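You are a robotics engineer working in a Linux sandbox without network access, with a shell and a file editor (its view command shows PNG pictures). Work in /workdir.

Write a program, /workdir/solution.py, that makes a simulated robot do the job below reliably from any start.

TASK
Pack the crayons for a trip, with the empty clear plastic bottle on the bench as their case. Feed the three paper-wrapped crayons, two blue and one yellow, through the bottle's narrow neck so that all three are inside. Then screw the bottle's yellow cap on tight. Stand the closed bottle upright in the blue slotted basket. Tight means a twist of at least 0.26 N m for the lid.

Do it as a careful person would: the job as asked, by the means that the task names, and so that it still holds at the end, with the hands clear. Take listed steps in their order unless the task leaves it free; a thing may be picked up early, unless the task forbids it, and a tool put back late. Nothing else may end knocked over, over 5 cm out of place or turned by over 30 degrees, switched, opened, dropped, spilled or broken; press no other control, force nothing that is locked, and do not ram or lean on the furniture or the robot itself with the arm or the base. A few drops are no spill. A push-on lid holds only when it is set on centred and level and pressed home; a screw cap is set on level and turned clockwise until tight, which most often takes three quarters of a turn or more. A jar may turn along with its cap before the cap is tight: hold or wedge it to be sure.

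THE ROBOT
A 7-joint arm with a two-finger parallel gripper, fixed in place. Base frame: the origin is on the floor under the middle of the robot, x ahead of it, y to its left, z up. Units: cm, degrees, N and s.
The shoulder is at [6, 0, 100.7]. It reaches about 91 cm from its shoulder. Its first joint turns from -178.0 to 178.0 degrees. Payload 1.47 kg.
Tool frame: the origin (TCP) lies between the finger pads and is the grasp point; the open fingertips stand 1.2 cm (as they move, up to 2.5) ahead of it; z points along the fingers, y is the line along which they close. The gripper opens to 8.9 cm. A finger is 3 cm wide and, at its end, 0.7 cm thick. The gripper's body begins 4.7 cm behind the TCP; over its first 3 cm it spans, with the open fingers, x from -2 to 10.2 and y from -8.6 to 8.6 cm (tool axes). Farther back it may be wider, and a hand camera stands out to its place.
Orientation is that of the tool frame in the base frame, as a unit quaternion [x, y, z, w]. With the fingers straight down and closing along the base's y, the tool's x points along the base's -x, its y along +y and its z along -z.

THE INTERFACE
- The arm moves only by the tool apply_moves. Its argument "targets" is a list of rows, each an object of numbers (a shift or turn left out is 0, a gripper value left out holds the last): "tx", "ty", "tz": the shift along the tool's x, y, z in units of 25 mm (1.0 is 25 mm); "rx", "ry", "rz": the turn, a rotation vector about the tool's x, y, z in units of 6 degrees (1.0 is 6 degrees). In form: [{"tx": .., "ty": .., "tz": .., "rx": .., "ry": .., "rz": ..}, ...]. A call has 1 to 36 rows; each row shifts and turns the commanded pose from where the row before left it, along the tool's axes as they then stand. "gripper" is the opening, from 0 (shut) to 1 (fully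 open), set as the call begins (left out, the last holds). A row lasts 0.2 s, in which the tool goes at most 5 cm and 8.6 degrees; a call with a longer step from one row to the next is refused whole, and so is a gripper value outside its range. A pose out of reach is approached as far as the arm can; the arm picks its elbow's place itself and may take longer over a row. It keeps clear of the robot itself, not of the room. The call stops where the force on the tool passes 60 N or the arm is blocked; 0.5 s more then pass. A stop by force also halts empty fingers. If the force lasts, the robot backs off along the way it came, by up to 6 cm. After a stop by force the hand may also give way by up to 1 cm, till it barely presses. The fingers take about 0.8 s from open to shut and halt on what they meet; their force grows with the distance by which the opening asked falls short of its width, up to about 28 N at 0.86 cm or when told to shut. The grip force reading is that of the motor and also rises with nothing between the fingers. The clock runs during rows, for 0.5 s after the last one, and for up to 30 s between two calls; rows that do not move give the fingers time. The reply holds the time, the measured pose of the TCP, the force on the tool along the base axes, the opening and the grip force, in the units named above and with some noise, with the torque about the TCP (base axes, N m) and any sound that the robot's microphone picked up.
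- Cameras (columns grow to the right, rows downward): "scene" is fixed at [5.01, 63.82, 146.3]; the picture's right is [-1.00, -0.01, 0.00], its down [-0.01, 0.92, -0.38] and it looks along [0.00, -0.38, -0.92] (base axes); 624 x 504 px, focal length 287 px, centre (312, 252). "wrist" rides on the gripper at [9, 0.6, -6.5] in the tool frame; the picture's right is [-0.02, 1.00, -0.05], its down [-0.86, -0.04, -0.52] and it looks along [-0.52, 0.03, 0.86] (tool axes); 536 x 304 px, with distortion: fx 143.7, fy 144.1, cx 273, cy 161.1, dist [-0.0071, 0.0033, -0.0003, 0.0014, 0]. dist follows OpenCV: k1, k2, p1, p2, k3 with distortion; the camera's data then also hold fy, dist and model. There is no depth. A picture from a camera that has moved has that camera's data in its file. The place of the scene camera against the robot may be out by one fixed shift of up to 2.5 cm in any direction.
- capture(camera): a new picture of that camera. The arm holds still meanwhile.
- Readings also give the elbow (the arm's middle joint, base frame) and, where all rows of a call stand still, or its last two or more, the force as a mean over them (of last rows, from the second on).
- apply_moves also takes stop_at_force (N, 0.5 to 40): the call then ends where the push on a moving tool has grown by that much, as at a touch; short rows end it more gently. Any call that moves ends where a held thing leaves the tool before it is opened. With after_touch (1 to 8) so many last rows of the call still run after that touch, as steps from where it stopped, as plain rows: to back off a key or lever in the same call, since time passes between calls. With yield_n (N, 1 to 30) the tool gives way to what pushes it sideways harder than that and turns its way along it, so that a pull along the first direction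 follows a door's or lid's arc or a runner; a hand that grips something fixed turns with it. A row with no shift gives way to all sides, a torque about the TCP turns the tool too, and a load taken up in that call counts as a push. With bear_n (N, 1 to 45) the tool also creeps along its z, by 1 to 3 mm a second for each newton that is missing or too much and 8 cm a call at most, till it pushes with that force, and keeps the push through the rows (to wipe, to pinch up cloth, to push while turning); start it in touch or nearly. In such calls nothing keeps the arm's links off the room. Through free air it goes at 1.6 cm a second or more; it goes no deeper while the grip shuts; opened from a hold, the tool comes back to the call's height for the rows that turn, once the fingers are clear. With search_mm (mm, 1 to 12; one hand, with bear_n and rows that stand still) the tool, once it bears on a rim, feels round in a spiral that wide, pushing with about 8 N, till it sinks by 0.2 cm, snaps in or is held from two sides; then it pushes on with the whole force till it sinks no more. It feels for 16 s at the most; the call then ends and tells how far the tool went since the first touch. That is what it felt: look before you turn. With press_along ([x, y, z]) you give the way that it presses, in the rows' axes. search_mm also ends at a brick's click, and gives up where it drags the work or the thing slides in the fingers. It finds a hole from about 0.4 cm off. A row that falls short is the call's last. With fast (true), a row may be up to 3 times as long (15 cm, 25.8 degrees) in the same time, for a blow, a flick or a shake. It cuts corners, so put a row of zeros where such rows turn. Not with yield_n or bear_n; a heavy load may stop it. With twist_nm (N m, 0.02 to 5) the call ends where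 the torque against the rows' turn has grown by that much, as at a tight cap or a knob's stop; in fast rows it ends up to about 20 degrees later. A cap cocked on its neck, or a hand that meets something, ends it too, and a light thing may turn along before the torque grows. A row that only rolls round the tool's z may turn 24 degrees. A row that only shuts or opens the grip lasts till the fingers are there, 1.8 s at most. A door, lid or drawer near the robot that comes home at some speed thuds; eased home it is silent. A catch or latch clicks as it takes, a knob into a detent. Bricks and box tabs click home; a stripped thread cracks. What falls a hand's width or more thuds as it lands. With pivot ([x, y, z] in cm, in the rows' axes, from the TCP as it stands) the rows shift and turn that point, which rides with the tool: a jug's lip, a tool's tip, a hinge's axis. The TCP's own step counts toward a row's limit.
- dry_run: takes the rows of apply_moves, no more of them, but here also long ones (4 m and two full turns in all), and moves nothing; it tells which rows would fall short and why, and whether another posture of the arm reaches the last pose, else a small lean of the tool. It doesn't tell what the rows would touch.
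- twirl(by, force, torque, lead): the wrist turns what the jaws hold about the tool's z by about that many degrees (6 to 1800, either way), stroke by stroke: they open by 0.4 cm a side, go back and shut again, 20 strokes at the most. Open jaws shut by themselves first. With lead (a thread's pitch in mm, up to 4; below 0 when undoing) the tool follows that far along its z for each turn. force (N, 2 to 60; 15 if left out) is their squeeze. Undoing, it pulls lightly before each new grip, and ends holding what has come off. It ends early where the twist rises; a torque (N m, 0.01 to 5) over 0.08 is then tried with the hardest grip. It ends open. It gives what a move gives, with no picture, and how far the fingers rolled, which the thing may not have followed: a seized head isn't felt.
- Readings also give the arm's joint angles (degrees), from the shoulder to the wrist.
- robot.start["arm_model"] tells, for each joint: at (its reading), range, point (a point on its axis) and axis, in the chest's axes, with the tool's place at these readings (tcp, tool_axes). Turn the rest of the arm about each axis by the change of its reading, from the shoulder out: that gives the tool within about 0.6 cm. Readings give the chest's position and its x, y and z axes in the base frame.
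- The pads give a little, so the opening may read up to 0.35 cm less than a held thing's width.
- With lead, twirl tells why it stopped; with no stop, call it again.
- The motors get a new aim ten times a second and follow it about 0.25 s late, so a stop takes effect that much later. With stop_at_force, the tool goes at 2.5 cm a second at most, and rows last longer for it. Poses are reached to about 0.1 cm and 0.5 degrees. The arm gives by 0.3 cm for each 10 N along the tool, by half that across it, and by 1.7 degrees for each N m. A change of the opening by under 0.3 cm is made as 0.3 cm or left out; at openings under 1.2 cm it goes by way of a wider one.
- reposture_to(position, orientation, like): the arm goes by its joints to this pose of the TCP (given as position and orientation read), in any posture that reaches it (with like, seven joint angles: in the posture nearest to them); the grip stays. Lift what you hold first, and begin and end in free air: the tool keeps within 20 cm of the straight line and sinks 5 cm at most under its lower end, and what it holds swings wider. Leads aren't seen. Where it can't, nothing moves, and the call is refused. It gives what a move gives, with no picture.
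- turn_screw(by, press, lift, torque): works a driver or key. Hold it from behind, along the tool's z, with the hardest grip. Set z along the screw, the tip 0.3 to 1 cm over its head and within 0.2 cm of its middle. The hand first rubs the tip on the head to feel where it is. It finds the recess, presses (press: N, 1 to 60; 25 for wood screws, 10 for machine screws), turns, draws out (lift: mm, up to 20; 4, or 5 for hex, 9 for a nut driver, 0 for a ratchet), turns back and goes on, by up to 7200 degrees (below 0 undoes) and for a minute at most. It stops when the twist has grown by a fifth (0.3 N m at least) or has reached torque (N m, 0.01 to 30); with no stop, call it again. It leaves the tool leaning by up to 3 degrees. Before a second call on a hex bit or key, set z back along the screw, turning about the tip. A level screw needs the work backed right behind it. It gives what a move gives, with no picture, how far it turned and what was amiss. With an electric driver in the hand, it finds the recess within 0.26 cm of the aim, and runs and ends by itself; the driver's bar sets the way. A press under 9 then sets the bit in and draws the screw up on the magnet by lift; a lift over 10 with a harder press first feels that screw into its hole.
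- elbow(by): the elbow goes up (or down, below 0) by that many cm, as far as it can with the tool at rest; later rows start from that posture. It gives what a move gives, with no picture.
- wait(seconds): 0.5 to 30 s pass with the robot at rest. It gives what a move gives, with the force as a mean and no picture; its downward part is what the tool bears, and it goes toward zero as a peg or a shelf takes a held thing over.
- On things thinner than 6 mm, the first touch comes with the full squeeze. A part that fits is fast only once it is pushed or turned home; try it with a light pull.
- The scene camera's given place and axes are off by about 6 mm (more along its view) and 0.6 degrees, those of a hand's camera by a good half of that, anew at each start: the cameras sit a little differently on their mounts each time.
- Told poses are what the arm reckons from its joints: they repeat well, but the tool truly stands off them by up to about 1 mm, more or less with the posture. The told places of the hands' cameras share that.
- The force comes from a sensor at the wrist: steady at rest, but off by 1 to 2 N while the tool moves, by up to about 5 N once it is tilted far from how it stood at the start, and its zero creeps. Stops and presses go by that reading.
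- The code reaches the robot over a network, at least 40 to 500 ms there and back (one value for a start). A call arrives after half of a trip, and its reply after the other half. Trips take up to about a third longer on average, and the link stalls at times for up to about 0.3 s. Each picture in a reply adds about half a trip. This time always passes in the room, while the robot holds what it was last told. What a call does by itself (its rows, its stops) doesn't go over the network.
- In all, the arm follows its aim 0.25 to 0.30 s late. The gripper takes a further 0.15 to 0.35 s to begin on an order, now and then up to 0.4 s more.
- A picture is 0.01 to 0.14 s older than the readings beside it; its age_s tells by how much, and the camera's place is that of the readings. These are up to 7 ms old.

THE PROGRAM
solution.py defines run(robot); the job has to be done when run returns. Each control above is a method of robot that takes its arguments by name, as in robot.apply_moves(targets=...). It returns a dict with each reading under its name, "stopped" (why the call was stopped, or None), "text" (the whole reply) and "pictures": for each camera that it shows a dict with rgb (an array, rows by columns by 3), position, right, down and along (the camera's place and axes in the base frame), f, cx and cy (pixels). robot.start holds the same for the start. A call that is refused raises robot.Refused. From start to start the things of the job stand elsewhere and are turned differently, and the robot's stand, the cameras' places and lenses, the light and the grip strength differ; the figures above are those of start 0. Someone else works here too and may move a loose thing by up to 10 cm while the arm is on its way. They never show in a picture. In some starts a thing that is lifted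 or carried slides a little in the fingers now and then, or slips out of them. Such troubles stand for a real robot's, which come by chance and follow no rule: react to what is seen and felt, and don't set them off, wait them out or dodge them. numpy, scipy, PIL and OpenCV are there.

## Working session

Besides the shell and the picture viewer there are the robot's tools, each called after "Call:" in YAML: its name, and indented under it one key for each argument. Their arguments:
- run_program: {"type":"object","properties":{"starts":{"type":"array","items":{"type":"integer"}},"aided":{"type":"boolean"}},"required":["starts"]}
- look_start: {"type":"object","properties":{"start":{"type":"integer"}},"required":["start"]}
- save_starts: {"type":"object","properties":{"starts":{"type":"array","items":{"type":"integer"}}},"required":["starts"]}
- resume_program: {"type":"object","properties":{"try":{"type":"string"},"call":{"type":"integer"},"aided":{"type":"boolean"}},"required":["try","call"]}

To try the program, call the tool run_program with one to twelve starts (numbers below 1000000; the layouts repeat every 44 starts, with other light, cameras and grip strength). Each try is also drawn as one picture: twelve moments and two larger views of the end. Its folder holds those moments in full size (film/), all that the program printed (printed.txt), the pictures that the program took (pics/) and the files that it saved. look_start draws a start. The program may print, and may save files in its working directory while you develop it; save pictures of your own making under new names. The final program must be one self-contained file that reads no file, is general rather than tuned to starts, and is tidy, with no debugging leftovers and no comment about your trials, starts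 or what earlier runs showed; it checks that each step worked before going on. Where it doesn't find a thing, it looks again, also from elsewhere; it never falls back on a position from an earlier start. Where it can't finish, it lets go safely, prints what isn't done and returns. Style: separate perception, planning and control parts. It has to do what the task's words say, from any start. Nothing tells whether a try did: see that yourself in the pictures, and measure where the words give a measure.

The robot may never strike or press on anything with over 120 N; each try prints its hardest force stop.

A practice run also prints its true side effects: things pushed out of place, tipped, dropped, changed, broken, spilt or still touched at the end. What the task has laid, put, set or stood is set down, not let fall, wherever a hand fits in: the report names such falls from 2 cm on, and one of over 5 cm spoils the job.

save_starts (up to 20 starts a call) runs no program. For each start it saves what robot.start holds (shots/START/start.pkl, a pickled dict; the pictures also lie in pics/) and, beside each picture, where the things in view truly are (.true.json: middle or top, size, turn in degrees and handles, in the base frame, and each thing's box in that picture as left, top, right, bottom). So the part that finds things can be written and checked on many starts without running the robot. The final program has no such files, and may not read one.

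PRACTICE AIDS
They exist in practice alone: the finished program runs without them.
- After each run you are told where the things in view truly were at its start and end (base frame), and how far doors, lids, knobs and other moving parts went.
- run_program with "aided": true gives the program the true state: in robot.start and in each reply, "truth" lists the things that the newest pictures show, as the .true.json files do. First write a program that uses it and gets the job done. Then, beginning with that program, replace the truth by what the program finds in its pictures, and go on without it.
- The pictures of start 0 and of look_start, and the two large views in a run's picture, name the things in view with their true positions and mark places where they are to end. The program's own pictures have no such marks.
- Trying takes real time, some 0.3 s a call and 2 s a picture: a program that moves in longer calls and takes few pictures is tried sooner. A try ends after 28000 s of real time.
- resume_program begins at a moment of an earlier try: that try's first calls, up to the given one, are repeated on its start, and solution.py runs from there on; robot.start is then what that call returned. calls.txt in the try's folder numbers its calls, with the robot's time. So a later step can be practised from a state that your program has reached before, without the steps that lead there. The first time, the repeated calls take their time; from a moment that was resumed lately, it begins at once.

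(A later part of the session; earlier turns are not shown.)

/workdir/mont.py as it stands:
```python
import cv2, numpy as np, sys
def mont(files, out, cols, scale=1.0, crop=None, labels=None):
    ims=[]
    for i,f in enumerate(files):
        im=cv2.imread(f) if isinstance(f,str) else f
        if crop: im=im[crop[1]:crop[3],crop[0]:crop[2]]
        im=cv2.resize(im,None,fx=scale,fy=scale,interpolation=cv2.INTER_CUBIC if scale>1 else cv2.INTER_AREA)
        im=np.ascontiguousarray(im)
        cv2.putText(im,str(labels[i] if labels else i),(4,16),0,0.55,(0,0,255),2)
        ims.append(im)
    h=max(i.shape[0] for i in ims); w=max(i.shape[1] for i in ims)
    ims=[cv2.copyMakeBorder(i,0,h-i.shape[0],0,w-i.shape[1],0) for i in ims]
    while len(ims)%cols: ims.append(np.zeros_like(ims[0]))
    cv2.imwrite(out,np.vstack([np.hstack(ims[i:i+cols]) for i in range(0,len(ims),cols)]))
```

```bash
cd /workdir; python3 -c "
from mont import *
mont([f'shots/{i}/pics/000_wrist.png' for i in range(0,18)],'tmp/m1.png',3,labels=list(range(0,18)))
import json,pickle
from scipy.spatial.transform import Rotation as R
np.set_printoptions(precision=2,suppress=True)
for i in list(range(47))+[88]:
    d=pickle.load(open(f'shots/{i}/start.pkl','rb'))
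    w=d['pictures']['wrist']; Rm=R.from_quat(d['orientation']).as_matrix()
    print(i,d['position'],'sc',d['pictures']['scene']['position'],'wr',w['f'],w['rgb'].shape[:2],Rm.T@(w['position']-d['position']),Rm.T@w['along'],w['dist'][:2])
"
```

```text
0 [-6.26, 48.15, 112.19] sc [  5.01  63.82 146.3 ] wr 143.7 (304, 536) [ 9.08  0.54 -6.43] [-0.52  0.03  0.86] [-0.01  0.  ]
1 [36.99, 10.58, 117.32] sc [ 38.82  63.53 146.11] wr 148.4 (304, 536) [ 8.86  0.39 -6.25] [-0.58  0.02  0.81] [-0.    0.01]
2 [37.53, 11.21, 119.27] sc [ 21.66 -62.35 132.13] wr 134.2 (304, 536) [ 9.14  0.37 -6.25] [-0.59  0.02  0.81] [0.02 0.01]
3 [18.45, 36.39, 116.62] sc [ 39.71  49.71 147.12] wr 154.8 (304, 536) [ 9.06  0.04 -6.44] [-0.52 -0.01  0.86] [ 0.04 -0.01]
4 [-2.35, 37.44, 118.76] sc [ 38.51  49.54 146.82] wr 160.5 (304, 536) [ 8.71 -0.47 -6.23] [-0.53 -0.02  0.85] [-0.01  0.01]
5 [39.24, 24.53, 116.85] sc [  5.52  62.61 131.76] wr 148.6 (304, 536) [ 9.43  0.21 -6.4 ] [-0.46 -0.01  0.89] [ 0.02 -0.  ]
6 [30.22, 30.97, 118.59] sc [ 41.03 -47.91 147.73] wr 145.4 (304, 536) [ 9.27 -0.64 -6.83] [-0.55  0.04  0.83] [ 0.03 -0.01]
7 [47.25, 24.87, 110.86] sc [ 22.43  63.86 145.77] wr 193.7 (304, 536) [ 9.15 -0.1  -6.39] [-0.51 -0.01  0.86] [ 0.04 -0.02]
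8 [33.73, 31.69, 114.72] sc [  6.35 -62.56 146.95] wr 140.1 (304, 536) [ 8.63 -0.01 -6.63] [-0.45 -0.05  0.89] [0.03 0.  ]
9 [8.11, 35.33, 114.95] sc [ 40.41 -62.01 131.98] wr 157.5 (304, 536) [ 9.6  -0.05 -6.82] [-0.58  0.01  0.81] [0.01 0.01]
10 [39.55, 14.48, 114.42] sc [ 21.56 -62.29 130.88] wr 174.2 (304, 536) [ 9.22 -0.31 -6.26] [-0.45  0.05  0.89] [-0.02 -0.  ]
11 [35.11, 24.49, 119.07] sc [ 22.31 -47.42 130.98] wr 182.1 (304, 536) [ 8.77 -0.6  -6.27] [-0.52  0.03  0.86] [ 0.02 -0.01]
12 [24.61, 39.06, 116.51] sc [ 39.   -47.73 130.95] wr 161.9 (304, 536) [ 9.13 -0.17 -6.47] [-0.57  0.04  0.82] [ 0.03 -0.01]
13 [29.61, 12.33, 117.11] sc [ 38.58  49.05 147.63] wr 154.6 (304, 536) [ 8.8   0.47 -6.89] [-0.48  0.05  0.88] [ 0.03 -0.01]
14 [34.4, 27.95, 114.47] sc [ 39.67  49.17 145.42] wr 150.7 (304, 536) [ 8.71  0.26 -6.77] [-0.52 -0.    0.85] [ 0.04 -0.  ]
15 [12.34, 37.22, 120.96] sc [ 40.32 -47.13 147.96] wr 165.5 (304, 536) [ 8.83 -0.54 -6.79] [-0.45 -0.02  0.89] [ 0.05 -0.02]
16 [45.92, -18.7, 118.19] sc [ 23.91  63.83 131.85] wr 134.6 (304, 536) [ 8.74 -0.63 -6.43] [-0.48  0.06  0.87] [0.04 0.  ]
17 [15.04, 37.46, 118.12] sc [ 38.96  63.63 146.27] wr 220.7 (304, 536) [ 9.31 -0.2  -6.8 ] [-0.55  0.05  0.83] [ 0.03 -0.03]
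18 [40.96, 26.99, 115.08] sc [ 41.4  -62.82 131.14] wr 159.9 (304, 536) [ 8.81  0.06 -6.71] [-0.53  0.    0.85] [ 0.04 -0.01]
19 [7.39, 50.77, 113.3] sc [ 38.7   64.13 146.21] wr 145.8 (304, 536) [ 9.17  0.43 -6.66] [-0.53 -0.01  0.85] [ 0.03 -0.01]
20 [36.66, 15.94, 116.43] sc [ 38.86 -62.38 131.12] wr 171.8 (304, 536) [ 8.81  0.52 -6.42] [-0.52 -0.04  0.85] [ 0.03 -0.01]
21 [30.21, 10.73, 117.09] sc [ 39.2   63.08 146.67] wr 213.6 (304, 536) [ 8.94  0.51 -6.7 ] [-0.54 -0.04  0.84] [ 0.01 -0.02]
22 [18.53, 43.74, 111.62] sc [ 40.98 -47.2  132.55] wr 198.3 (304, 536) [ 9.2  -0.53 -6.79] [-0.45  0.05  0.89] [ 0.04 -0.02]
23 [20.36, 41.5, 116.48] sc [ 40.38 -47.02 148.83] wr 145.8 (304, 536) [ 9.23 -0.07 -6.52] [-0.57  0.06  0.82] [0.01 0.  ]
24 [33.27, 32.16, 117.27] sc [ 40.22 -47.96 147.81] wr 153.8 (304, 536) [ 9.55 -0.11 -6.69] [-0.49 -0.06  0.87] [ 0.03 -0.01]
25 [38.52, 6.84, 118.32] sc [ 23.74 -48.28 146.98] wr 133.5 (304, 536) [ 9.19  0.38 -6.53] [-0.45 -0.03  0.89] [ 0.05 -0.  ]
26 [-3.78, 38.42, 118.12] sc [ 21.65  63.65 145.54] wr 189.8 (304, 536) [ 8.92  0.03 -6.37] [-0.48 -0.03  0.87] [ 0.01 -0.01]
27 [17.1, 34.23, 113.46] sc [ 39.39  64.45 145.51] wr 176.9 (304, 536) [ 8.49  0.49 -6.32] [-0.51  0.06  0.86] [ 0.04 -0.02]
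28 [7.69, 45.66, 117.01] sc [ 39.48  63.47 146.23] wr 149.7 (304, 536) [ 9.64 -0.05 -6.72] [-0.46  0.03  0.89] [-0.02  0.  ]
29 [36.34, 14.63, 112.03] sc [ 21.24 -62.25 147.89] wr 195.2 (304, 536) [ 8.91  0.34 -6.53] [-0.54 -0.04  0.84] [-0.02 -0.  ]
30 [38.16, 24.22, 120.61] sc [ 40.23 -46.98 131.87] wr 149.3 (304, 536) [ 8.81  0.04 -6.79] [-0.54 -0.04  0.84] [ 0.05 -0.01]
31 [40.24, 23.64, 114.92] sc [ 39.11  62.92 130.5 ] wr 166.7 (304, 536) [ 9.52 -0.32 -6.84] [-0.46  0.05  0.89] [ 0.04 -0.01]
32 [32.55, 28.72, 120.39] sc [ 22.31 -46.99 133.25] wr 129.7 (304, 536) [ 8.36 -0.24 -6.19] [-0.48 -0.01  0.88] [0.01 0.  ]
33 [29.97, 11.27, 117.07] sc [  5.47  48.33 147.37] wr 176.9 (304, 536) [ 8.94  0.04 -6.75] [-0.46  0.01  0.89] [-0.01 -0.  ]
34 [40.79, 26.61, 118.04] sc [ 39.2   63.25 145.92] wr 170.8 (304, 536) [ 8.94 -0.33 -6.78] [-0.47  0.06  0.88] [-0.02 -0.  ]
35 [47.49, 24.37, 113.83] sc [ 22.33  49.08 146.64] wr 175.1 (304, 536) [ 8.43 -0.12 -6.33] [-0.57  0.04  0.82] [ 0.05 -0.02]
36 [28.17, 15.18, 120.37] sc [ 38.91  63.42 147.06] wr 181.3 (304, 536) [ 8.99 -0.66 -6.23] [-0.46  0.02  0.89] [ 0.05 -0.02]
37 [35.07, 30.2, 109.6] sc [ 21.88  64.12 145.29] wr 163.3 (304, 536) [ 8.75  0.05 -6.31] [-0.54 -0.04  0.84] [ 0.04 -0.01]
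38 [-5.37, 47.12, 113.02] sc [ 21.33  64.4  146.76] wr 129.2 (304, 536) [ 9.05  0.46 -6.39] [-0.49 -0.01  0.87] [-0.02  0.01]
39 [22.44, 38.72, 115.4] sc [ 38.71  63.83 145.72] wr 137.7 (304, 536) [ 8.93 -0.35 -6.77] [-0.52  0.06  0.85] [ 0.03 -0.  ]
40 [42.85, -10.45, 117.95] sc [ 22.62 -48.17 145.92] wr 144.8 (304, 536) [ 9.21  0.31 -6.32] [-0.46  0.01  0.89] [ 0.05 -0.01]
41 [18.32, 32.67, 114.58] sc [ 39.92  49.39 146.78] wr 150.1 (304, 536) [ 8.67 -0.53 -6.33] [-0.5  -0.02  0.87] [-0.02  0.01]
42 [28.47, 14.66, 118.05] sc [ 40.05 -47.2  131.5 ] wr 155.2 (304, 536) [ 9.28 -0.43 -6.56] [-0.57  0.07  0.82] [ 0.04 -0.01]
43 [15.64, 33.37, 113.32] sc [ 38.96  63.52 146.03] wr 134.7 (304, 536) [ 8.9   0.2  -6.56] [-0.48  0.01  0.88] [-0.01  0.01]
44 [32.17, 17.9, 119.41] sc [  6.32  63.59 146.75] wr 222.0 (304, 536) [ 9.22 -0.66 -6.48] [-0.53 -0.06  0.84] [ 0.03 -0.03]
45 [31.18, 28.67, 115.09] sc [ 39.36  62.69 130.6 ] wr 156.3 (304, 536) [ 8.73 -0.63 -6.34] [-0.48  0.02  0.88] [-0.01  0.02]
46 [32.92, 32.49, 117.07] sc [ 22.39 -61.96 133.33] wr 166.7 (304, 536) [ 9.57 -0.42 -6.85] [-0.55  0.05  0.83] [0.01 0.02]
88 [31.69, 36.25, 115.88] sc [ 39.33  64.19 146.25] wr 186.4 (304, 536) [ 8.73  0.5  -6.42] [-0.57  0.05  0.82] [ 0.06 -0.02]
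```

View /workdir/tmp/m1.png

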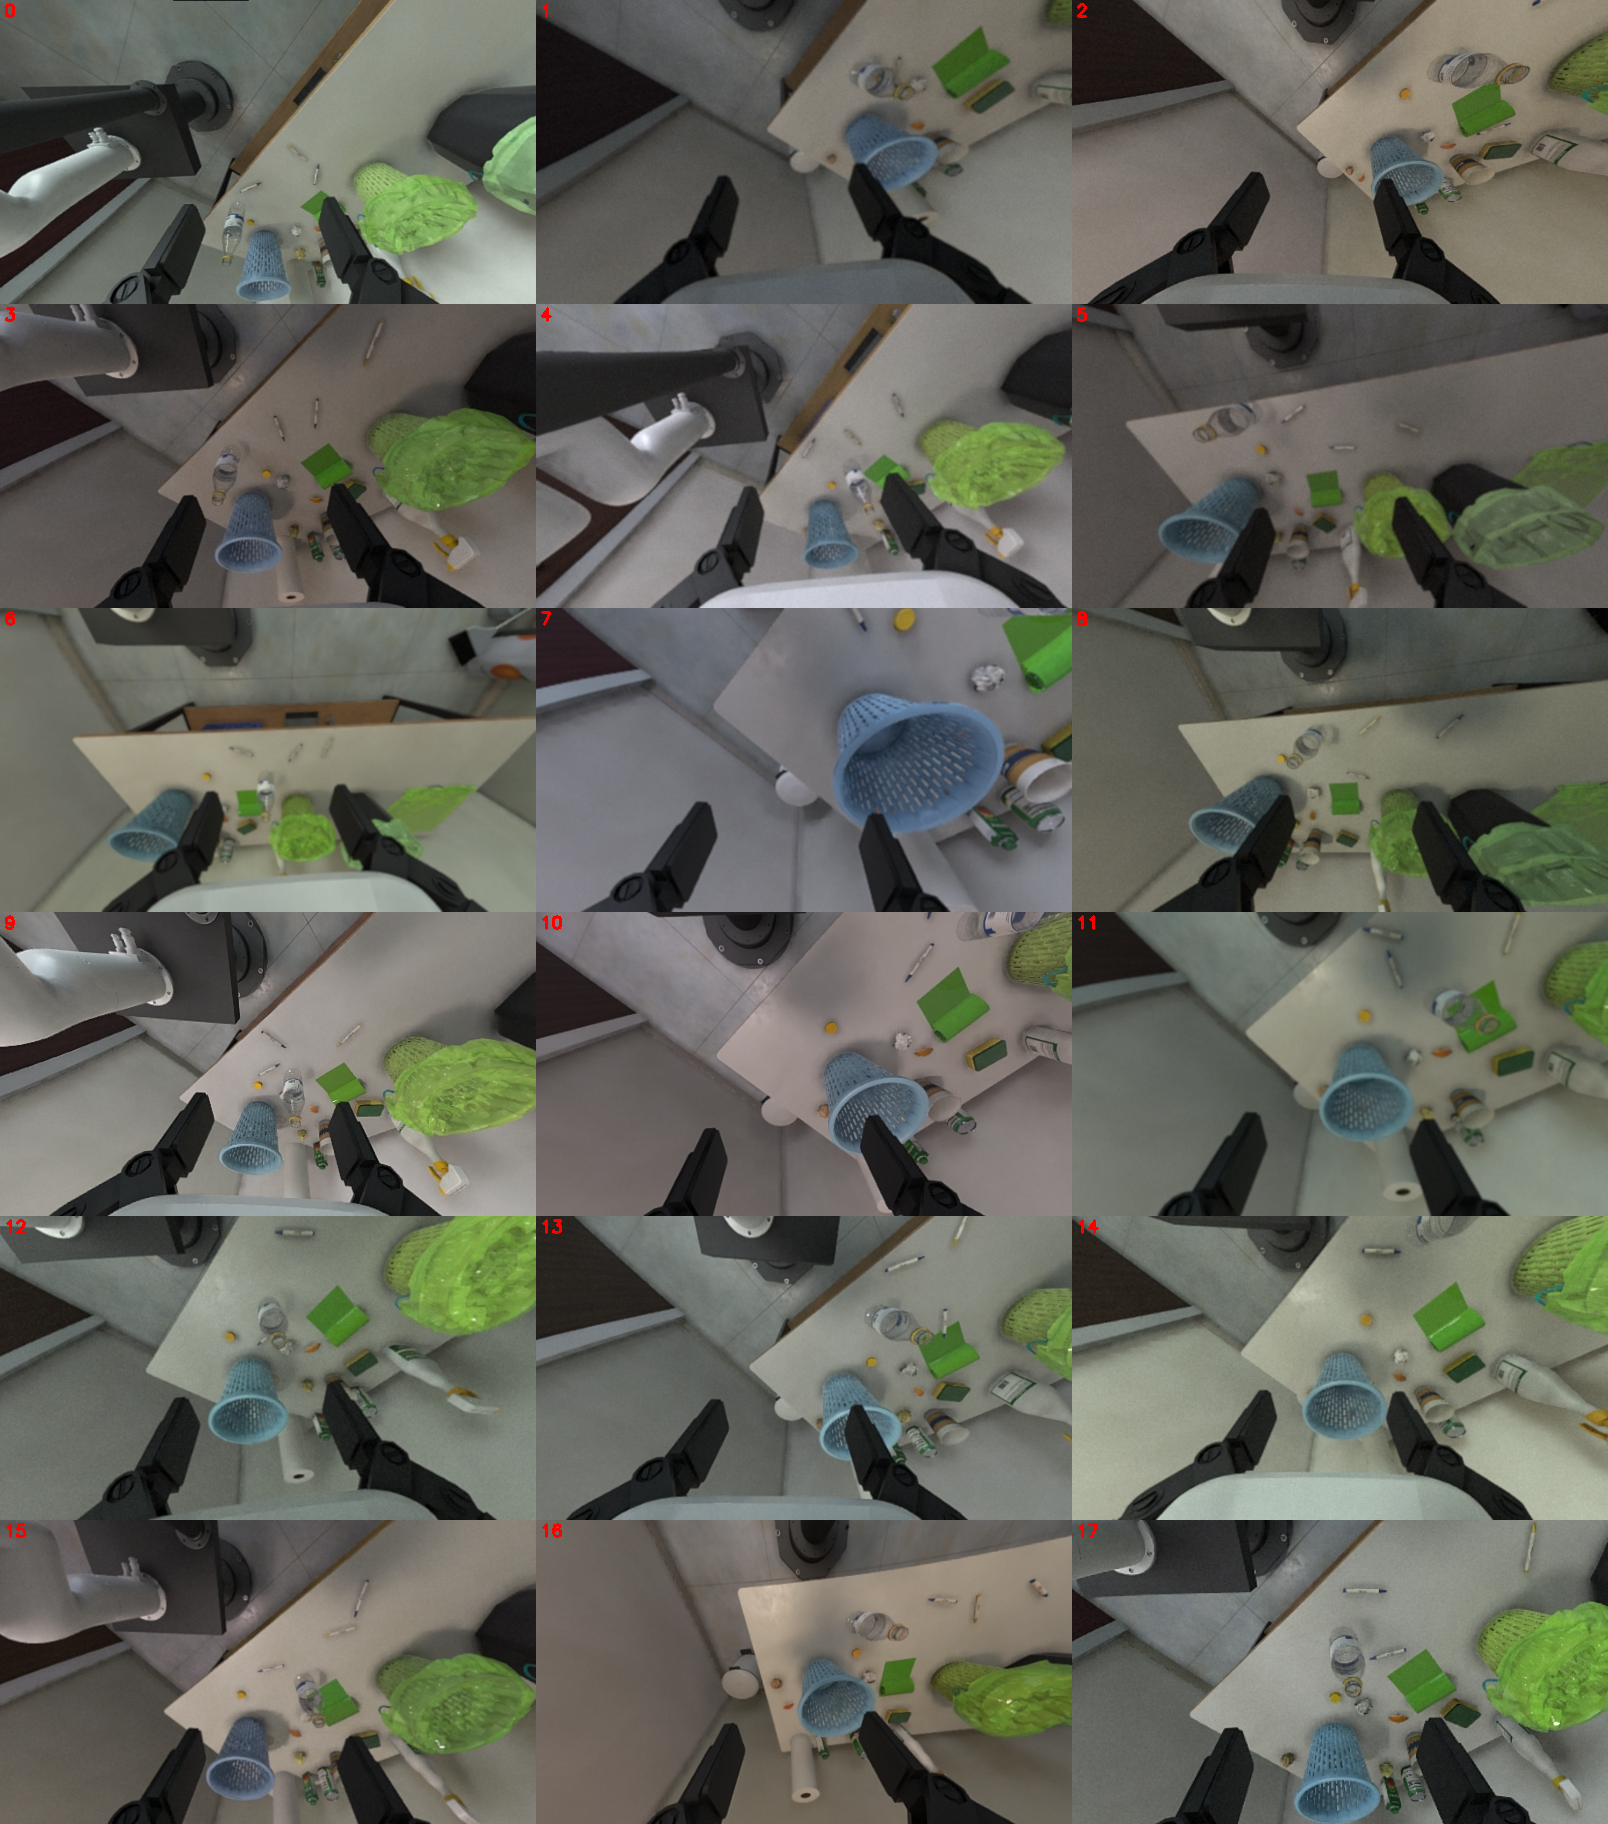

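```bash
cd /workdir; cat > truth.py <<'E'
import json,pickle,numpy as np
def things(i):
    out=[]
    for c in('scene','wrist'):
        for t in json.load(open(f'shots/{i}/pics/000_{c}.true.json'))['things']:
            t=dict(t); t.pop('box',None)
            if t not in out: out.append(t)
    return out
E
python3 -c "
from truth import *
seen={}
for i in list(range(47))+[88]:
    T=things(i)
    s=''
    for t in T:
        seen.setdefault(t['name'],t)
        if t['name'] in('crayon','water bottle','lid','waste basket'):
            c=t['centre']; r=np.hypot(c[0]-6,c[1]); a=np.degrees(np.arctan2(c[1],c[0]-6))
            s+=' %s r%.0f a%.0f'%(t['name'][-6:],r,a)+('' if not t.get('tilt') else ' tilt%s'%t['tilt'])+(' %s'%t['size'] if i>43 else '')+' |'
    print(i,s)
for k,v in seen.items(): print(v)
for i in (0,44,88,1,45): print(i,things(i))
"
```

```text
0  crayon r67 a81 | crayon r59 a89 | crayon r44 a70 | bottle r44 a54 |
1  crayon r41 a75 | crayon r55 a91 | crayon r57 a54 | bottle r47 a47 |
2  crayon r62 a80 | crayon r84 a60 | bottle r49 a60 |
3  crayon r56 a70 | crayon r65 a87 | crayon r48 a61 | bottle r40 a39 |
4  crayon r39 a70 | crayon r54 a78 | crayon r67 a89 | bottle r57 a66 |
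5  crayon r36 a22 | crayon r66 a51 | crayon r54 a32 | bottle r32 a4 |
6  crayon r47 a25 | crayon r68 a51 | crayon r60 a42 | bottle r62 a27 |
7  crayon r42 a51 | crayon r49 a74 | crayon r62 a95 | bottle r60 a67 | basket r62 a41 | lid r50 a56 |
8  crayon r69 a63 | crayon r48 a49 | crayon r61 a33 | bottle r39 a29 |
9  crayon r36 a68 | crayon r57 a79 | crayon r41 a52 | bottle r49 a56 |
10  crayon r49 a80 | crayon r53 a65 | bottle r60 a76 | basket r61 a33 | lid r46 a37 |
11  crayon r36 a64 | crayon r63 a77 | crayon r43 a59 | bottle r57 a59 | basket r58 a32 | lid r46 a42 |
12  crayon r50 a81 | crayon r54 a52 | bottle r49 a60 | basket r59 a36 | lid r44 a43 |
13  crayon r40 a76 | crayon r49 a88 | crayon r61 a67 | bottle r42 a57 | basket r58 a31 |
14  crayon r42 a69 | crayon r55 a96 | crayon r59 a88 | bottle r48 a76 | basket r58 a32 | lid r49 a50 |
15  crayon r43 a62 | crayon r58 a82 | crayon r61 a91 | bottle r55 a63 |
16  crayon r65 a61 | crayon r56 a49 | crayon r44 a42 | bottle r38 a4 | basket r57 a-8 |
17  crayon r47 a78 | crayon r79 a88 | crayon r58 a64 | bottle r46 a63 |
18  crayon r53 a38 | crayon r36 a23 | crayon r66 a55 | bottle r38 a42 | lid r49 a11 |
19  crayon r36 a46 | crayon r62 a83 | crayon r39 a59 | bottle r51 a54 | basket r80 a75 |
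20  crayon r46 a94 | bottle r56 a76 | basket r57 a42 |
21  crayon r66 a93 | crayon r49 a86 | crayon r46 a72 | bottle r35 a39 | basket r58 a35 |
22  crayon r63 a73 | crayon r55 a89 | crayon r51 a90 | bottle r66 a82 | lid r52 a46 |
23  crayon r43 a70 | crayon r46 a90 | crayon r47 a67 | bottle r55 a60 | lid r48 a55 | basket r62 a41 |
24  crayon r52 a23 | crayon r66 a58 | crayon r56 a47 | bottle r38 a9 |
25  crayon r44 a23 | crayon r69 a51 | crayon r61 a44 | bottle r57 a27 |
26  crayon r64 a82 | crayon r67 a89 | crayon r54 a60 | bottle r48 a67 |
27  crayon r65 a87 | crayon r55 a65 | crayon r69 a83 | bottle r45 a49 | lid r55 a54 |
28  crayon r66 a77 | crayon r55 a66 | crayon r63 a89 | bottle r43 a44 |
29  crayon r44 a68 | bottle r42 a42 | basket r62 a31 | lid r54 a43 |
30  crayon r66 a65 | crayon r63 a94 | crayon r80 a95 | bottle r57 a68 | basket r66 a45 |
31  crayon r50 a59 | crayon r58 a91 | crayon r62 a83 | bottle r40 a65 | basket r62 a32 | lid r52 a46 |
32  crayon r58 a60 | crayon r48 a83 | crayon r57 a91 | bottle r41 a64 | basket r64 a39 |
33  crayon r40 a61 | crayon r46 a56 | crayon r50 a85 | bottle r45 a31 |
34  crayon r44 a70 | crayon r57 a61 | crayon r53 a48 | bottle r42 a38 | basket r64 a35 | lid r50 a39 |
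35  crayon r40 a44 | crayon r55 a93 | crayon r66 a84 | bottle r50 a77 | basket r63 a36 | lid r53 a53 |
36  crayon r71 a76 | crayon r63 a79 | crayon r54 a70 | bottle r52 a57 |
37  crayon r68 a86 | crayon r42 a67 | crayon r82 a68 | bottle r44 a46 | basket r64 a41 | lid r51 a53 |
38  crayon r41 a80 | crayon r53 a93 | crayon r50 a59 | bottle r32 a49 |
39  crayon r39 a75 | crayon r73 a94 | crayon r49 a90 | bottle r50 a64 | lid r50 a50 | basket r55 a33 |
40  crayon r42 a35 | crayon r61 a58 | crayon r41 a20 | bottle r55 a36 | basket r56 a-13 | lid r41 a-1 |
41  crayon r56 a50 | crayon r63 a92 | crayon r60 a83 | bottle r45 a81 | lid r49 a41 |
42  crayon r46 a50 | crayon r56 a88 | bottle r57 a64 |
43  crayon r45 a83 | crayon r64 a82 | crayon r61 a87 | bottle r36 a76 | lid r43 a47 |
44  crayon r67 a81 [9.2, 0.8, 0.8] | crayon r59 a89 [9.2, 0.8, 0.8] | crayon r44 a70 [9.2, 0.8, 0.8] | bottle r44 a54 [6.4, 6.4, 21.3] |
45  crayon r41 a75 [9.2, 0.8, 0.8] | crayon r55 a91 [9.2, 0.8, 0.8] | crayon r57 a54 [9.2, 0.8, 0.8] | bottle r47 a47 [6.4, 6.4, 21.3] | basket r66 a37 [20.7, 20.7, 21.0] | lid r54 a50 [3.2, 3.2, 1.3] |
46  crayon r62 a80 [9.2, 0.8, 0.8] | crayon r84 a60 [9.2, 0.8, 0.8] | bottle r49 a60 [6.4, 6.4, 21.3] | lid r47 a48 [3.2, 3.2, 1.3] | basket r65 a33 [20.7, 20.7, 21.0] |
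88  crayon r67 a81 [9.2, 0.8, 0.8] | crayon r59 a89 [9.2, 0.8, 0.8] | crayon r44 a70 [9.2, 0.8, 0.8] | bottle r44 a54 [6.4, 6.4, 21.3] | basket r67 a43 [20.7, 20.7, 21.0] | lid r53 a48 [3.2, 3.2, 1.3] |
{'name': 'crayon', 'centre': [16.7, 66.3, 76.3], 'size': [9.2, 0.8, 0.8], 'yaw': 179.0, 'tilt': 0, 'foot_top_z': [75.9, 76.7]}
{'name': 'bottle', 'top': [31.7, 35.3, 76.3], 'size': [4.4, 4.4], 'yaw': -170.0}
{'name': 'water bottle', 'centre': [31.7, 35.3, 86.6], 'size': [6.4, 6.4, 21.3], 'yaw': -170.0, 'tilt': 0, 'foot_top_z': [75.9, 97.2]}
{'name': 'blue waste basket', 'top': [60.3, 35.4, 76.8], 'size': [9.2, 9.2], 'yaw': 55.0}
{'name': 'waste basket', 'centre': [53.1, 40.6, 85.9], 'size': [20.7, 20.7, 21.0], 'yaw': 33.0, 'tilt': 0, 'foot_top_z': [75.4, 96.4]}
{'name': 'lid', 'centre': [33.9, 41.7, 76.1], 'size': [3.2, 3.2, 1.3], 'yaw': 74.0, 'tilt': 0, 'foot_top_z': [75.4, 76.7]}
{'name': 'paper ball', 'centre': [43.3, 47.9, 77.7], 'size': [5.7, 5.2, 4.2], 'yaw': -2.0, 'tilt': 0, 'foot_top_z': [75.6, 79.8]}
{'name': "green basket's bag", 'centre': [68.0, 49.8, 89.5], 'corners': [[70.1, 63.6, 91.7], [56.5, 52.8, 93.4], [66.2, 36.9, 93.2], [79.2, 48.6, 94.2]], 'top_z': 98.4}
{'name': "green basket's bag drawstring", 'centre': [68.7, 50.3, 89.8], 'corners': [[70.3, 62.7, 89.3], [58.4, 51.1, 92.0], [66.3, 37.3, 88.7], [78.6, 49.6, 88.7]], 'top_z': 92.9}
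{'name': 'orange peel', 'centre': [27.1, 77.5, 83.7], 'size': [6.1, 3.6, 1.2], 'yaw': 111.0, 'tilt': 3, 'foot_top_z': [82.9, 84.5]}
0 [{'name': 'crayon', 'centre': [16.7, 66.3, 76.3], 'size': [9.2, 0.8, 0.8], 'yaw': 179.0, 'tilt': 0, 'foot_top_z': [75.9, 76.7]}, {'name': 'bottle', 'top': [31.7, 35.3, 76.3], 'size': [4.4, 4.4], 'yaw': -170.0}, {'name': 'crayon', 'centre': [7.4, 58.5, 76.3], 'size': [9.2, 0.8, 0.8], 'yaw': -131.0, 'tilt': 0, 'foot_top_z': [75.9, 76.7]}, {'name': 'crayon', 'centre': [21.2, 41.7, 76.3], 'size': [9.2, 0.8, 0.8], 'yaw': 116.0, 'tilt': 0, 'foot_top_z': [75.9, 76.7]}, {'name': 'water bottle', 'centre': [31.7, 35.3, 86.6], 'size': [6.4, 6.4, 21.3], 'yaw': -170.0, 'tilt': 0, 'foot_top_z': [75.9, 97.2]}]
44 [{'name': 'crayon', 'centre': [16.7, 66.3, 76.3], 'size': [9.2, 0.8, 0.8], 'yaw': 179.0, 'tilt': 0, 'foot_top_z': [75.9, 76.7]}, {'name': 'crayon', 'centre': [7.4, 58.5, 76.3], 'size': [9.2, 0.8, 0.8], 'yaw': -131.0, 'tilt': 0, 'foot_top_z': [75.9, 76.7]}, {'name': 'crayon', 'centre': [21.2, 41.7, 76.3], 'size': [9.2, 0.8, 0.8], 'yaw': 116.0, 'tilt': 0, 'foot_top_z': [75.9, 76.7]}, {'name': 'water bottle', 'centre': [31.7, 35.3, 86.6], 'size': [6.4, 6.4, 21.3], 'yaw': -170.0, 'tilt': 0, 'foot_top_z': [75.9, 97.2]}]
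88 [{'name': 'crayon', 'centre': [16.7, 66.3, 76.3], 'size': [9.2, 0.8, 0.8], 'yaw': 179.0, 'tilt': 0, 'foot_top_z': [75.9, 76.7]}, {'name': 'crayon', 'centre': [7.4, 58.5, 76.3], 'size': [9.2, 0.8, 0.8], 'yaw': -131.0, 'tilt': 0, 'foot_top_z': [75.9, 76.7]}, {'name': 'crayon', 'centre': [21.2, 41.7, 76.3], 'size': [9.2, 0.8, 0.8], 'yaw': 116.0, 'tilt': 0, 'foot_top_z': [75.9, 76.7]}, {'name': 'water bottle', 'centre': [31.7, 35.3, 86.6], 'size': [6.4, 6.4, 21.3], 'yaw': -170.0, 'tilt': 0, 'foot_top_z': [75.9, 97.2]}, {'name': 'blue waste basket', 'top': [55.1, 45.0, 76.3], 'size': [9.2, 9.2], 'yaw': 50.0}, {'name': 'waste basket', 'centre': [55.1, 45.0, 86.5], 'size': [20.7, 20.7, 21.0], 'yaw': 50.0, 'tilt': 0, 'foot_top_z': [75.9, 97.0]}, {'name': 'lid', 'centre': [41.7, 39.6, 76.6], 'size': [3.2, 3.2, 1.3], 'yaw': 31.0, 'tilt': 0, 'foot_top_z': [75.9, 77.2]}]
1 [{'name': 'crayon', 'centre': [16.5, 40.0, 75.7], 'size': [9.2, 0.8, 0.8], 'yaw': 126.0, 'tilt': 0, 'foot_top_z': [75.3, 76.1]}, {'name': 'crayon', 'centre': [4.9, 55.4, 75.7], 'size': [9.2, 0.8, 0.8], 'yaw': -87.0, 'tilt': 0, 'foot_top_z': [75.3, 76.1]}, {'name': 'crayon', 'centre': [39.2, 46.1, 75.7], 'size': [9.2, 0.8, 0.8], 'yaw': 13.0, 'tilt': 0, 'foot_top_z': [75.3, 76.1]}, {'name': 'water bottle', 'centre': [38.1, 34.0, 86.0], 'size': [6.4, 6.4, 21.3], 'yaw': 140.0, 'tilt': 0, 'foot_top_z': [75.3, 96.6]}]
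45 [{'name': 'crayon', 'centre': [16.5, 40.0, 75.7], 'size': [9.2, 0.8, 0.8], 'yaw': 126.0, 'tilt': 0, 'foot_top_z': [75.3, 76.1]}, {'name': 'crayon', 'centre': [4.9, 55.4, 75.7], 'size': [9.2, 0.8, 0.8], 'yaw': -87.0, 'tilt': 0, 'foot_top_z': [75.3, 76.1]}, {'name': 'crayon', 'centre': [39.2, 46.1, 75.7], 'size': [9.2, 0.8, 0.8], 'yaw': 13.0, 'tilt': 0, 'foot_top_z': [75.3, 76.1]}, {'name': 'water bottle', 'centre': [38.1, 34.0, 86.0], 'size': [6.4, 6.4, 21.3], 'yaw': 140.0, 'tilt': 0, 'foot_top_z': [75.3, 96.6]}, {'name': 'waste basket', 'centre': [59.0, 39.6, 85.9], 'size': [20.7, 20.7, 21.0], 'yaw': 51.0, 'tilt': 0, 'foot_top_z': [75.3, 96.4]}, {'name': 'lid', 'centre': [40.4, 41.6, 76.0], 'size': [3.2, 3.2, 1.3], 'yaw': 19.0, 'tilt': 0, 'foot_top_z': [75.3, 76.6]}]
```

```bash
cd /workdir; mkdir -p exp; cat > exp/base.py <<'E'
import numpy as np, cv2, pickle
from scipy.spatial.transform import Rotation as Rot
np.set_printoptions(precision=2, suppress=True, linewidth=160)
def frame(yaw, pitch=0.0, roll=0.0):
    """tool x toward yaw; pitch>0 points the fingers toward +x side"""
    base = Rot.from_euler('z', yaw, degrees=True).as_matrix() @ np.diag([1., -1, -1])
    return base @ Rot.from_euler('x', roll, degrees=True).as_matrix() @ Rot.from_euler('y', pitch, degrees=True).as_matrix()
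class A:
    def __init__(s, robot):
        s.r = robot; s.last = robot.start; s.truth = {}; s.n = 0; s.shots = []
        s.note(robot.start)
    def note(s, rep):
        s.last = rep
        if 'truth' in rep and rep['truth']:
            T = rep['truth']
            if isinstance(T, dict): T = T.get('things', [])
            cr = [t for t in T if t['name'] == 'crayon']
            for t in T: s.truth[t['name']] = t
            if cr: s.truth['crayons'] = cr
        return rep
    @property
    def p(s): return np.array(s.last['position'], float)
    @property
    def R(s): return Rot.from_quat(s.last['orientation']).as_matrix()
    def rows(s, p, R, step=4.0, turn=8.0, p0=None, R0=None):
        p0 = s.p if p0 is None else p0; R0 = s.R if R0 is None else R0
        rv = Rot.from_matrix(R0.T @ R).as_rotvec()
        n = int(max(1, np.ceil(np.linalg.norm(p - p0) / step), np.ceil(np.degrees(np.linalg.norm(rv)) / turn)))
        out = []
        for i in range(n):
            Ri = R0 @ Rot.from_rotvec(rv * i / n).as_matrix()
            t = Ri.T @ (p - p0) / n / 2.5; w = np.degrees(rv) / n / 6
            out.append(dict(zip(('tx', 'ty', 'tz', 'rx', 'ry', 'rz'), map(float, (*t, *w)))))
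        return out
    def go(s, p, R=None, grip=None, step=4.0, turn=8.0, say=None, **kw):
        p = np.array(p, float); R = s.R if R is None else R
        rows = s.rows(p, R, step, turn)
        if grip is not None: rows[0]['gripper'] = grip / 8.9
        for i in range(0, len(rows), 36):
            rep = s.note(s.r.apply_moves(targets=rows[i:i + 36], **kw))
            if rep['stopped']: break
        err = np.degrees(Rot.from_matrix(s.R.T @ R).magnitude())
        print('go', say or '', p, 'err', s.p - p, '%.2f' % err, 'F', rep['ft_force'], 'M', rep['moment'], 'op', rep['opening'], rep['stopped'], 'q', rep['joint angles'], list(rep.get('pictures', {})))
        return rep
    def grip(s, w):
        rep = s.note(s.r.apply_moves(targets=[{'gripper': w / 8.9}]))
        print('grip', w, rep['opening'], rep['gripper_force'], rep['ft_force'], rep['moment'], rep['position'])
        return rep
    def shot(s, cam='wrist', tag=''):
        rep = s.note(s.r.capture(camera=cam))
        d = dict(rep); d['tag'] = tag; s.shots.append(d)
        return rep
    def save(s):
        pickle.dump(s.shots, open('shots.pkl', 'wb'))
E
cat > exp/e1.py <<'E'
def run(robot):
    a = A(robot)
    try: body(a, robot)
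    finally: a.save()
def body(a, robot):
    print(robot.start['truth'])
    B = np.array(a.truth['water bottle']['centre']); z0, zt = a.truth['water bottle']['foot_top_z']
    C = np.array(a.truth['lid']['centre'])
    a.go([20, 50, 112], frame(80, 30)); r = a.shot(); print(r['text']); a.shot('scene')
    a.go([12, 58, 92], frame(80, 30)); a.shot()
    a.go([10, 50, 82], frame(90, 0), grip=0); a.shot()
    for w in (0, 2.0, 3.2, 4.5, 8.9):
        a.grip(w)
        r = a.go([8, 47, 80], frame(135, 0))
        r = a.go([8, 47, 76], frame(135, 0), step=0.15, stop_at_force=3); print('touch', w, a.p[2] - z0)
        if w == 0: print(r['text'])
        a.go([8, 47, 80], frame(135, 0)); a.shot()
    a.go([10, 50, 108], frame(90, 0))
    for h, y, p in ((12, 60, 30), (6, 60, 30), (4, 60, 0), (4, 150, 0), (3, -30, 0)):
        a.go([B[0], B[1], zt + h], frame(y, p)); a.shot()
    a.shot('scene')
    a.go([C[0], C[1], zt + 8], frame(120, 0), grip=5); a.shot()
    print(a.truth)
E
cat exp/base.py exp/e1.py > solution.py
```

```text
(no output)
```

Call:
run_program:
  starts: [88]
  aided: true

```text
start 88: the program crashed; ended at 4 s after 3 calls; force stops 0; side effects: none; picture: runs/004_start88/film.png
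truly, at the start (base frame, cm): crayon middle [16.7, 66.3, 76.3], turned 179.0 degrees; crayon middle [7.4, 58.5, 76.3], turned -131.0 degrees; crayon middle [21.2, 41.7, 76.3], turned 116.0 degrees; water bottle middle [31.7, 35.3, 86.6], turned -170.0 degrees; blue waste basket top [55.1, 45.0, 76.3], turned 50.0 degrees; waste basket middle [55.1, 45.0, 86.5], turned 50.0 degrees; lid middle [41.7, 39.6, 76.6], turned 31.0 degrees
truly, at the end (base frame, cm): crayon middle [16.7, 66.3, 76.3], turned 179.0 degrees; crayon middle [7.4, 58.5, 76.3], turned -131.0 degrees; crayon middle [21.2, 41.7, 76.3], turned 116.0 degrees; water bottle middle [31.7, 35.3, 86.6], turned -170.0 degrees; blue waste basket top [55.1, 45.0, 76.3], turned 50.0 degrees; lid middle [41.7, 39.6, 76.6], turned 31.0 degrees; waste basket middle [55.1, 45.0, 86.5], turned 50.0 degrees; green basket's bag middle [19.3, 87.8, 89.8]; green basket's bag drawstring middle [19.4, 88.6, 90.1]
[{'name': 'crayon', 'centre': [16.7, 66.3, 76.3], 'size': [9.2, 0.8, 0.8], 'yaw': 179.0, 'tilt': 0, 'foot_top_z': [75.9, 76.7]}, {'name': 'crayon', 'centre': [7.4, 58.5, 76.3], 'size': [9.2, 0.8, 0.8], 'yaw': -131.0, 'tilt': 0, 'foot_top_z': [75.9, 76.7]}, {'name': 'crayon', 'centre': [21.2, 41.7, 76.3], 'size': [9.2, 0.8, 0.8], 'yaw': 116.0, 'tilt': 0, 'foot_top_z': [75.9, 76.7]}, {'name': 'water bottle', 'centre': [31.7, 35.3, 86.6], 'size': [6.4, 6.4, 21.3], 'yaw': -170.0, 'tilt': 0, 'foot_top_z': [75.9, 97.2]}, {'name': 'blue waste basket', 'top': [55.1, 45.0, 76.3], 'size': [9.2, 9.2], 'yaw': 50.0}, {'name': 'waste basket', 'centre': [55.1, 45.0, 86.5], 'size': [20.7, 20.7, 21.0], 'yaw': 50.0, 'tilt': 0, 'foot_top_z': [75.9, 97.0]}, {'name': 'lid', 'centre': [41.7, 39.6, 76.6], 'size': [3.2, 3.2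, 1.3], 'yaw': 31.0, 'tilt': 0, 'foot_top_z': [75.9, 77.2]}]
go  [ 20.  50. 112.] err [-0.04  0.04  0.02] 0.05 F [-0.1, -0.9, -0.7] M [0.15, -0.01, -0.01] op 8.87 None q [50.4, -15.0, 20.3, 117.7, 12.9, 47.2, -14.8] []
taken
Traceback (most recent call last):
  File "solution.py", line 57, in run
    try: body(a, robot)
         ~~~~^^^^^^^^^^
  File "solution.py", line 64, in body
    a.go([12, 58, 92], frame(80, 30)); a.shot()
    ~~~~^^^^^^^^^^^^^^^^^^^^^^^^^^^^^
  File "solution.py", line 37, in go
    rows = s.rows(p, R, step, turn)
  File "solution.py", line 26, in rows
    p0 = s.p if p0 is None else p0; R0 = s.R if R0 is None else R0
         ^^^
  File "solution.py", line 22, in p
    def p(s): return np.array(s.last['position'], float)
                              ~~~~~~^^^^^^^^^^^^
KeyError: 'position'
```

```bash
cd /workdir; sed -i "s/^        s.last = rep$/        if 'position' in rep: s.last = rep/; s/d = dict(rep); d\['tag'\] = tag;/d = dict(s.last); d.update(rep); d['tag'] = tag;/" exp/base.py; cat exp/base.py exp/e1.py > solution.py; ls -R runs | head -30
```

```text
runs:
004_start88

runs/004_start88:
calls.txt
film
film.png
pics
printed.txt
shots.pkl
solution.py

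runs/004_start88/film:
00_0s.png
01_0s.png
02_0s.png
03_4s.png
04_4s.png
05_4s.png
06_4s.png
07_4s.png
08_4s.png
09_4s.png
10_4s.png
11_4s.png

runs/004_start88/pics:
000_scene.json
000_scene.png
000_wrist.json
```

Call:
run_program:
  starts: [88]
  aided: true

```text
start 88: the program crashed; ended at 8 s after 6 calls; force stops 0; side effects: none; picture: runs/005_start88/film.png
truly, at the start (base frame, cm): crayon middle [16.7, 66.3, 76.3], turned 179.0 degrees; crayon middle [7.4, 58.5, 76.3], turned -131.0 degrees; crayon middle [21.2, 41.7, 76.3], turned 116.0 degrees; water bottle middle [31.7, 35.3, 86.6], turned -170.0 degrees; blue waste basket top [55.1, 45.0, 76.3], turned 50.0 degrees; waste basket middle [55.1, 45.0, 86.5], turned 50.0 degrees; lid middle [41.7, 39.6, 76.6], turned 31.0 degrees
truly, at the end (base frame, cm): crayon middle [16.7, 66.3, 76.3], turned 179.0 degrees; crayon middle [7.4, 58.5, 76.3], turned -131.0 degrees; crayon middle [21.2, 41.7, 76.3], turned 116.0 degrees; water bottle middle [31.7, 35.3, 86.6], turned -170.0 degrees; blue waste basket top [55.1, 45.0, 76.3], turned 50.0 degrees; green basket's bag middle [19.3, 87.8, 89.8]; waste basket middle [19.5, 87.7, 86.5], turned 49.0 degrees; green basket's bag drawstring middle [19.4, 88.6, 90.1]; orange peel middle [19.4, 87.7, 83.9], turned 120.0 degrees; outer folded bag strip middle [36.3, 73.5, 77.1], its own corners [[24.8, 69.3, 76.0], [33.9, 61.5, 76.0], [40.9, 69.7, 76.0], [31.8, 77.5, 76.0]], 37% lying open; wad of stained kitchen paper middle [19.6, 87.8, 79.9], turned 135.0 degrees; bin bag roll middle [37.6, 75.0, 77.8], turned -41.0 degrees; inner folded bag strip middle [37.6, 75.0, 77.6], its own corners [[31.8, 77.5, 76.0], [41.0, 69.7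, 76.0], [42.4, 71.3, 76.1], [33.2, 79.1, 76.1]], 15% lying open; lid middle [41.7, 39.6, 76.6], turned 31.0 degrees; paper ball middle [48.3, 60.6, 78.1], turned 22.0 degrees; orange peel middle [49.4, 71.6, 76.6], turned 37.0 degrees
[{'name': 'crayon', 'centre': [16.7, 66.3, 76.3], 'size': [9.2, 0.8, 0.8], 'yaw': 179.0, 'tilt': 0, 'foot_top_z': [75.9, 76.7]}, {'name': 'crayon', 'centre': [7.4, 58.5, 76.3], 'size': [9.2, 0.8, 0.8], 'yaw': -131.0, 'tilt': 0, 'foot_top_z': [75.9, 76.7]}, {'name': 'crayon', 'centre': [21.2, 41.7, 76.3], 'size': [9.2, 0.8, 0.8], 'yaw': 116.0, 'tilt': 0, 'foot_top_z': [75.9, 76.7]}, {'name': 'water bottle', 'centre': [31.7, 35.3, 86.6], 'size': [6.4, 6.4, 21.3], 'yaw': -170.0, 'tilt': 0, 'foot_top_z': [75.9, 97.2]}, {'name': 'blue waste basket', 'top': [55.1, 45.0, 76.3], 'size': [9.2, 9.2], 'yaw': 50.0}, {'name': 'waste basket', 'centre': [55.1, 45.0, 86.5], 'size': [20.7, 20.7, 21.0], 'yaw': 50.0, 'tilt': 0, 'foot_top_z': [75.9, 97.0]}, {'name': 'lid', 'centre': [41.7, 39.6, 76.6], 'size': [3.2, 3.2, 1.3], 'yaw': 31.0, 'tilt': 0, 'foot_top_z': [75.9, 77.2]}]
go  [ 20.  50. 112.] err [ 0.03 -0.06  0.01] 0.26 F [0.2, -1.7, -0.7] M [0.26, 0.03, 0.02] op 8.87 None q [50.4, -15.2, 20.2, 118.0, 12.9, 47.0, -14.8] []
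taken
go  [12. 58. 92.] err [0.02 0.03 0.08] 0.10 F [-0.3, -1.5, -0.8] M [0.23, -0.03, -0.02] op 8.87 None q [55.7, 10.8, 27.9, 125.5, -22.3, 15.8, 21.7] []
Traceback (most recent call last):
  File "solution.py", line 57, in run
    try: body(a, robot)
         ~~~~^^^^^^^^^^
  File "solution.py", line 65, in body
    a.go([10, 50, 82], frame(90, 0), grip=0); a.shot()
    ~~~~^^^^^^^^^^^^^^^^^^^^^^^^^^^^^^^^^^^^
  File "solution.py", line 40, in go
    rep = s.note(s.r.apply_moves(targets=rows[i:i + 36], **kw))
                 ~~~~~~~~~~~~~~~^^^^^^^^^^^^^^^^^^^^^^^^^^^^^^
Refused: a row must be an object with the names that the interface gives
```

```bash
cd /workdir; sed -i "s/rows\[0\]\['gripper'\] = grip \/ 8.9/kw['gripper'] = grip \/ 8.9/; s/targets=\[{'gripper': w \/ 8.9}\]/targets=[{'tx': 0.0}], gripper=w \/ 8.9/" exp/base.py; cat exp/base.py exp/e1.py > solution.py
```

```text
(no output)
```

Call:
run_program:
  starts: [88]
  aided: true

```text
start 88: the program ran to its end; ended at 75 s after 46 calls; force stops 0; side effects: none; picture: runs/006_start88/film.png
truly, at the start (base frame, cm): crayon middle [16.7, 66.3, 76.3], turned 179.0 degrees; crayon middle [7.4, 58.5, 76.3], turned -131.0 degrees; crayon middle [21.2, 41.7, 76.3], turned 116.0 degrees; water bottle middle [31.7, 35.3, 86.6], turned -170.0 degrees; blue waste basket top [55.1, 45.0, 76.3], turned 50.0 degrees; waste basket middle [55.1, 45.0, 86.5], turned 50.0 degrees; lid middle [41.7, 39.6, 76.6], turned 31.0 degrees
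truly, at the end (base frame, cm): crayon middle [16.7, 66.3, 76.3], turned 179.0 degrees; crayon middle [7.4, 58.5, 76.3], turned -131.0 degrees; crayon middle [21.2, 41.7, 76.3], turned 116.0 degrees; water bottle middle [31.7, 35.3, 86.6], turned -170.0 degrees; blue waste basket top [55.1, 45.0, 76.3], turned 50.0 degrees; waste basket middle [55.1, 45.0, 86.5], turned 50.0 degrees; lid middle [41.7, 39.6, 76.6], turned 31.0 degrees; paper ball middle [48.3, 60.6, 78.1], turned 22.0 degrees; paper ball middle [73.4, 38.8, 78.1], turned 9.0 degrees; orange peel middle [49.4, 71.6, 76.6], turned 37.0 degrees; outer folded bag strip middle [36.3, 73.5, 77.1], its own corners [[24.8, 69.3, 76.0], [33.9, 61.5, 76.0], [40.9, 69.7, 76.0], [31.8, 77.5, 76.0]], 37% lying open; bin bag roll middle [37.6, 75.0, 77.8], turned -41.0 degrees
ket', 'top': [55.1, 45.0, 76.3], 'size': [9.2, 9.2], 'yaw': 50.0}, 'waste basket': {'name': 'waste basket', 'centre': [55.1, 45.0, 86.5], 'size': [20.7, 20.7, 21.0], 'yaw': 50.0, 'tilt': 0, 'foot_top_z': [75.9, 97.0]}, 'lid': {'name': 'lid', 'centre': [41.7, 39.6, 76.6], 'size': [3.2, 3.2, 1.3], 'yaw': 31.0, 'tilt': 0, 'foot_top_z': [75.9, 77.2]}, 'crayons': [{'name': 'crayon', 'centre': [16.7, 66.3, 76.3], 'size': [9.2, 0.8, 0.8], 'yaw': 179.0, 'tilt': 0, 'foot_top_z': [75.9, 76.7]}, {'name': 'crayon', 'centre': [7.4, 58.5, 76.3], 'size': [9.2, 0.8, 0.8], 'yaw': -131.0, 'tilt': 0, 'foot_top_z': [75.9, 76.7]}, {'name': 'crayon', 'centre': [21.2, 41.7, 76.3], 'size': [9.2, 0.8, 0.8], 'yaw': 116.0, 'tilt': 0, 'foot_top_z': [75.9, 76.7]}], "green basket's bag": {'name': "green basket's bag", 'centre': [19.3, 87.8, 89.8], 'corners': [[10.8, 98.8, 92.0], [9.3, 81.5, 93.7], [27.5, 77.6, 93.5], [27.9, 95.1, 94.5]], 'top_z': 98.8}, "green basket's bag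 drawstring": {'name': "green basket's bag drawstring", 'centre': [19.4, 88.6, 90.1], 'corners': [[11.5, 98.3, 89.6], [11.8, 81.7, 92.3], [27.3, 78.0, 89.1], [26.8, 95.4, 89.0]], 'top_z': 93.2}, 'orange peel': {'name': 'orange peel', 'centre': [49.4, 71.6, 76.6], 'size': [6.0, 3.5, 1.3], 'yaw': 37.0, 'tilt': 0, 'foot_top_z': [75.9, 77.2]}, 'outer folded bag strip': {'name': 'outer folded bag strip', 'centre': [36.3, 73.5, 77.1], 'corners': [[35.2, 81.4, 77.1], [24.8, 69.3, 76.0], [33.9, 61.5, 76.0], [44.3, 73.6, 77.1]], 'top_z': 79.8, 'own_corners': [[24.8, 69.3, 76.0], [33.9, 61.5, 76.0], [40.9, 69.7, 76.0], [31.8, 77.5, 76.0]], 'lies_open': 0.37}, 'wad of stained kitchen paper': {'name': 'wad of stained kitchen paper', 'centre': [19.6, 87.8, 79.9], 'size': [9.0, 9.0, 7.0], 'yaw': 135.0, 'tilt': 1, 'foot_top_z': [76.4, 83.5]}, 'bin bag roll': {'name': 'bin bag roll', 'centre': [37.6, 75.0, 77.8], 'size': [12.2, 3.6, 3.6], 'yaw': -41.0, 'tilt': 3, 'foot_top_z': [76.0, 79.7]}, 'inner folded bag strip': {'name': 'inner folded bag strip', 'centre': [37.6, 75.0, 77.6], 'corners': [[34.9, 81.1, 76.9], [31.0, 76.5, 77.1], [40.2, 68.8, 77.1], [44.0, 73.3, 76.9]], 'top_z': 79.8, 'own_corners': [[31.8, 77.5, 76.0], [41.0, 69.7, 76.0], [42.4, 71.3, 76.1], [33.2, 79.1, 76.1]], 'lies_open': 0.15}, 'paper ball': {'name': 'paper ball', 'centre': [73.4, 38.8, 78.1], 'size': [5.4, 5.0, 4.2], 'yaw': 9.0, 'tilt': 0, 'foot_top_z': [75.9, 80.2]}, 'bottle': {'name': 'bottle', 'top': [31.7, 35.3, 76.3], 'size': [4.4, 4.4], 'yaw': -170.0}}
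```

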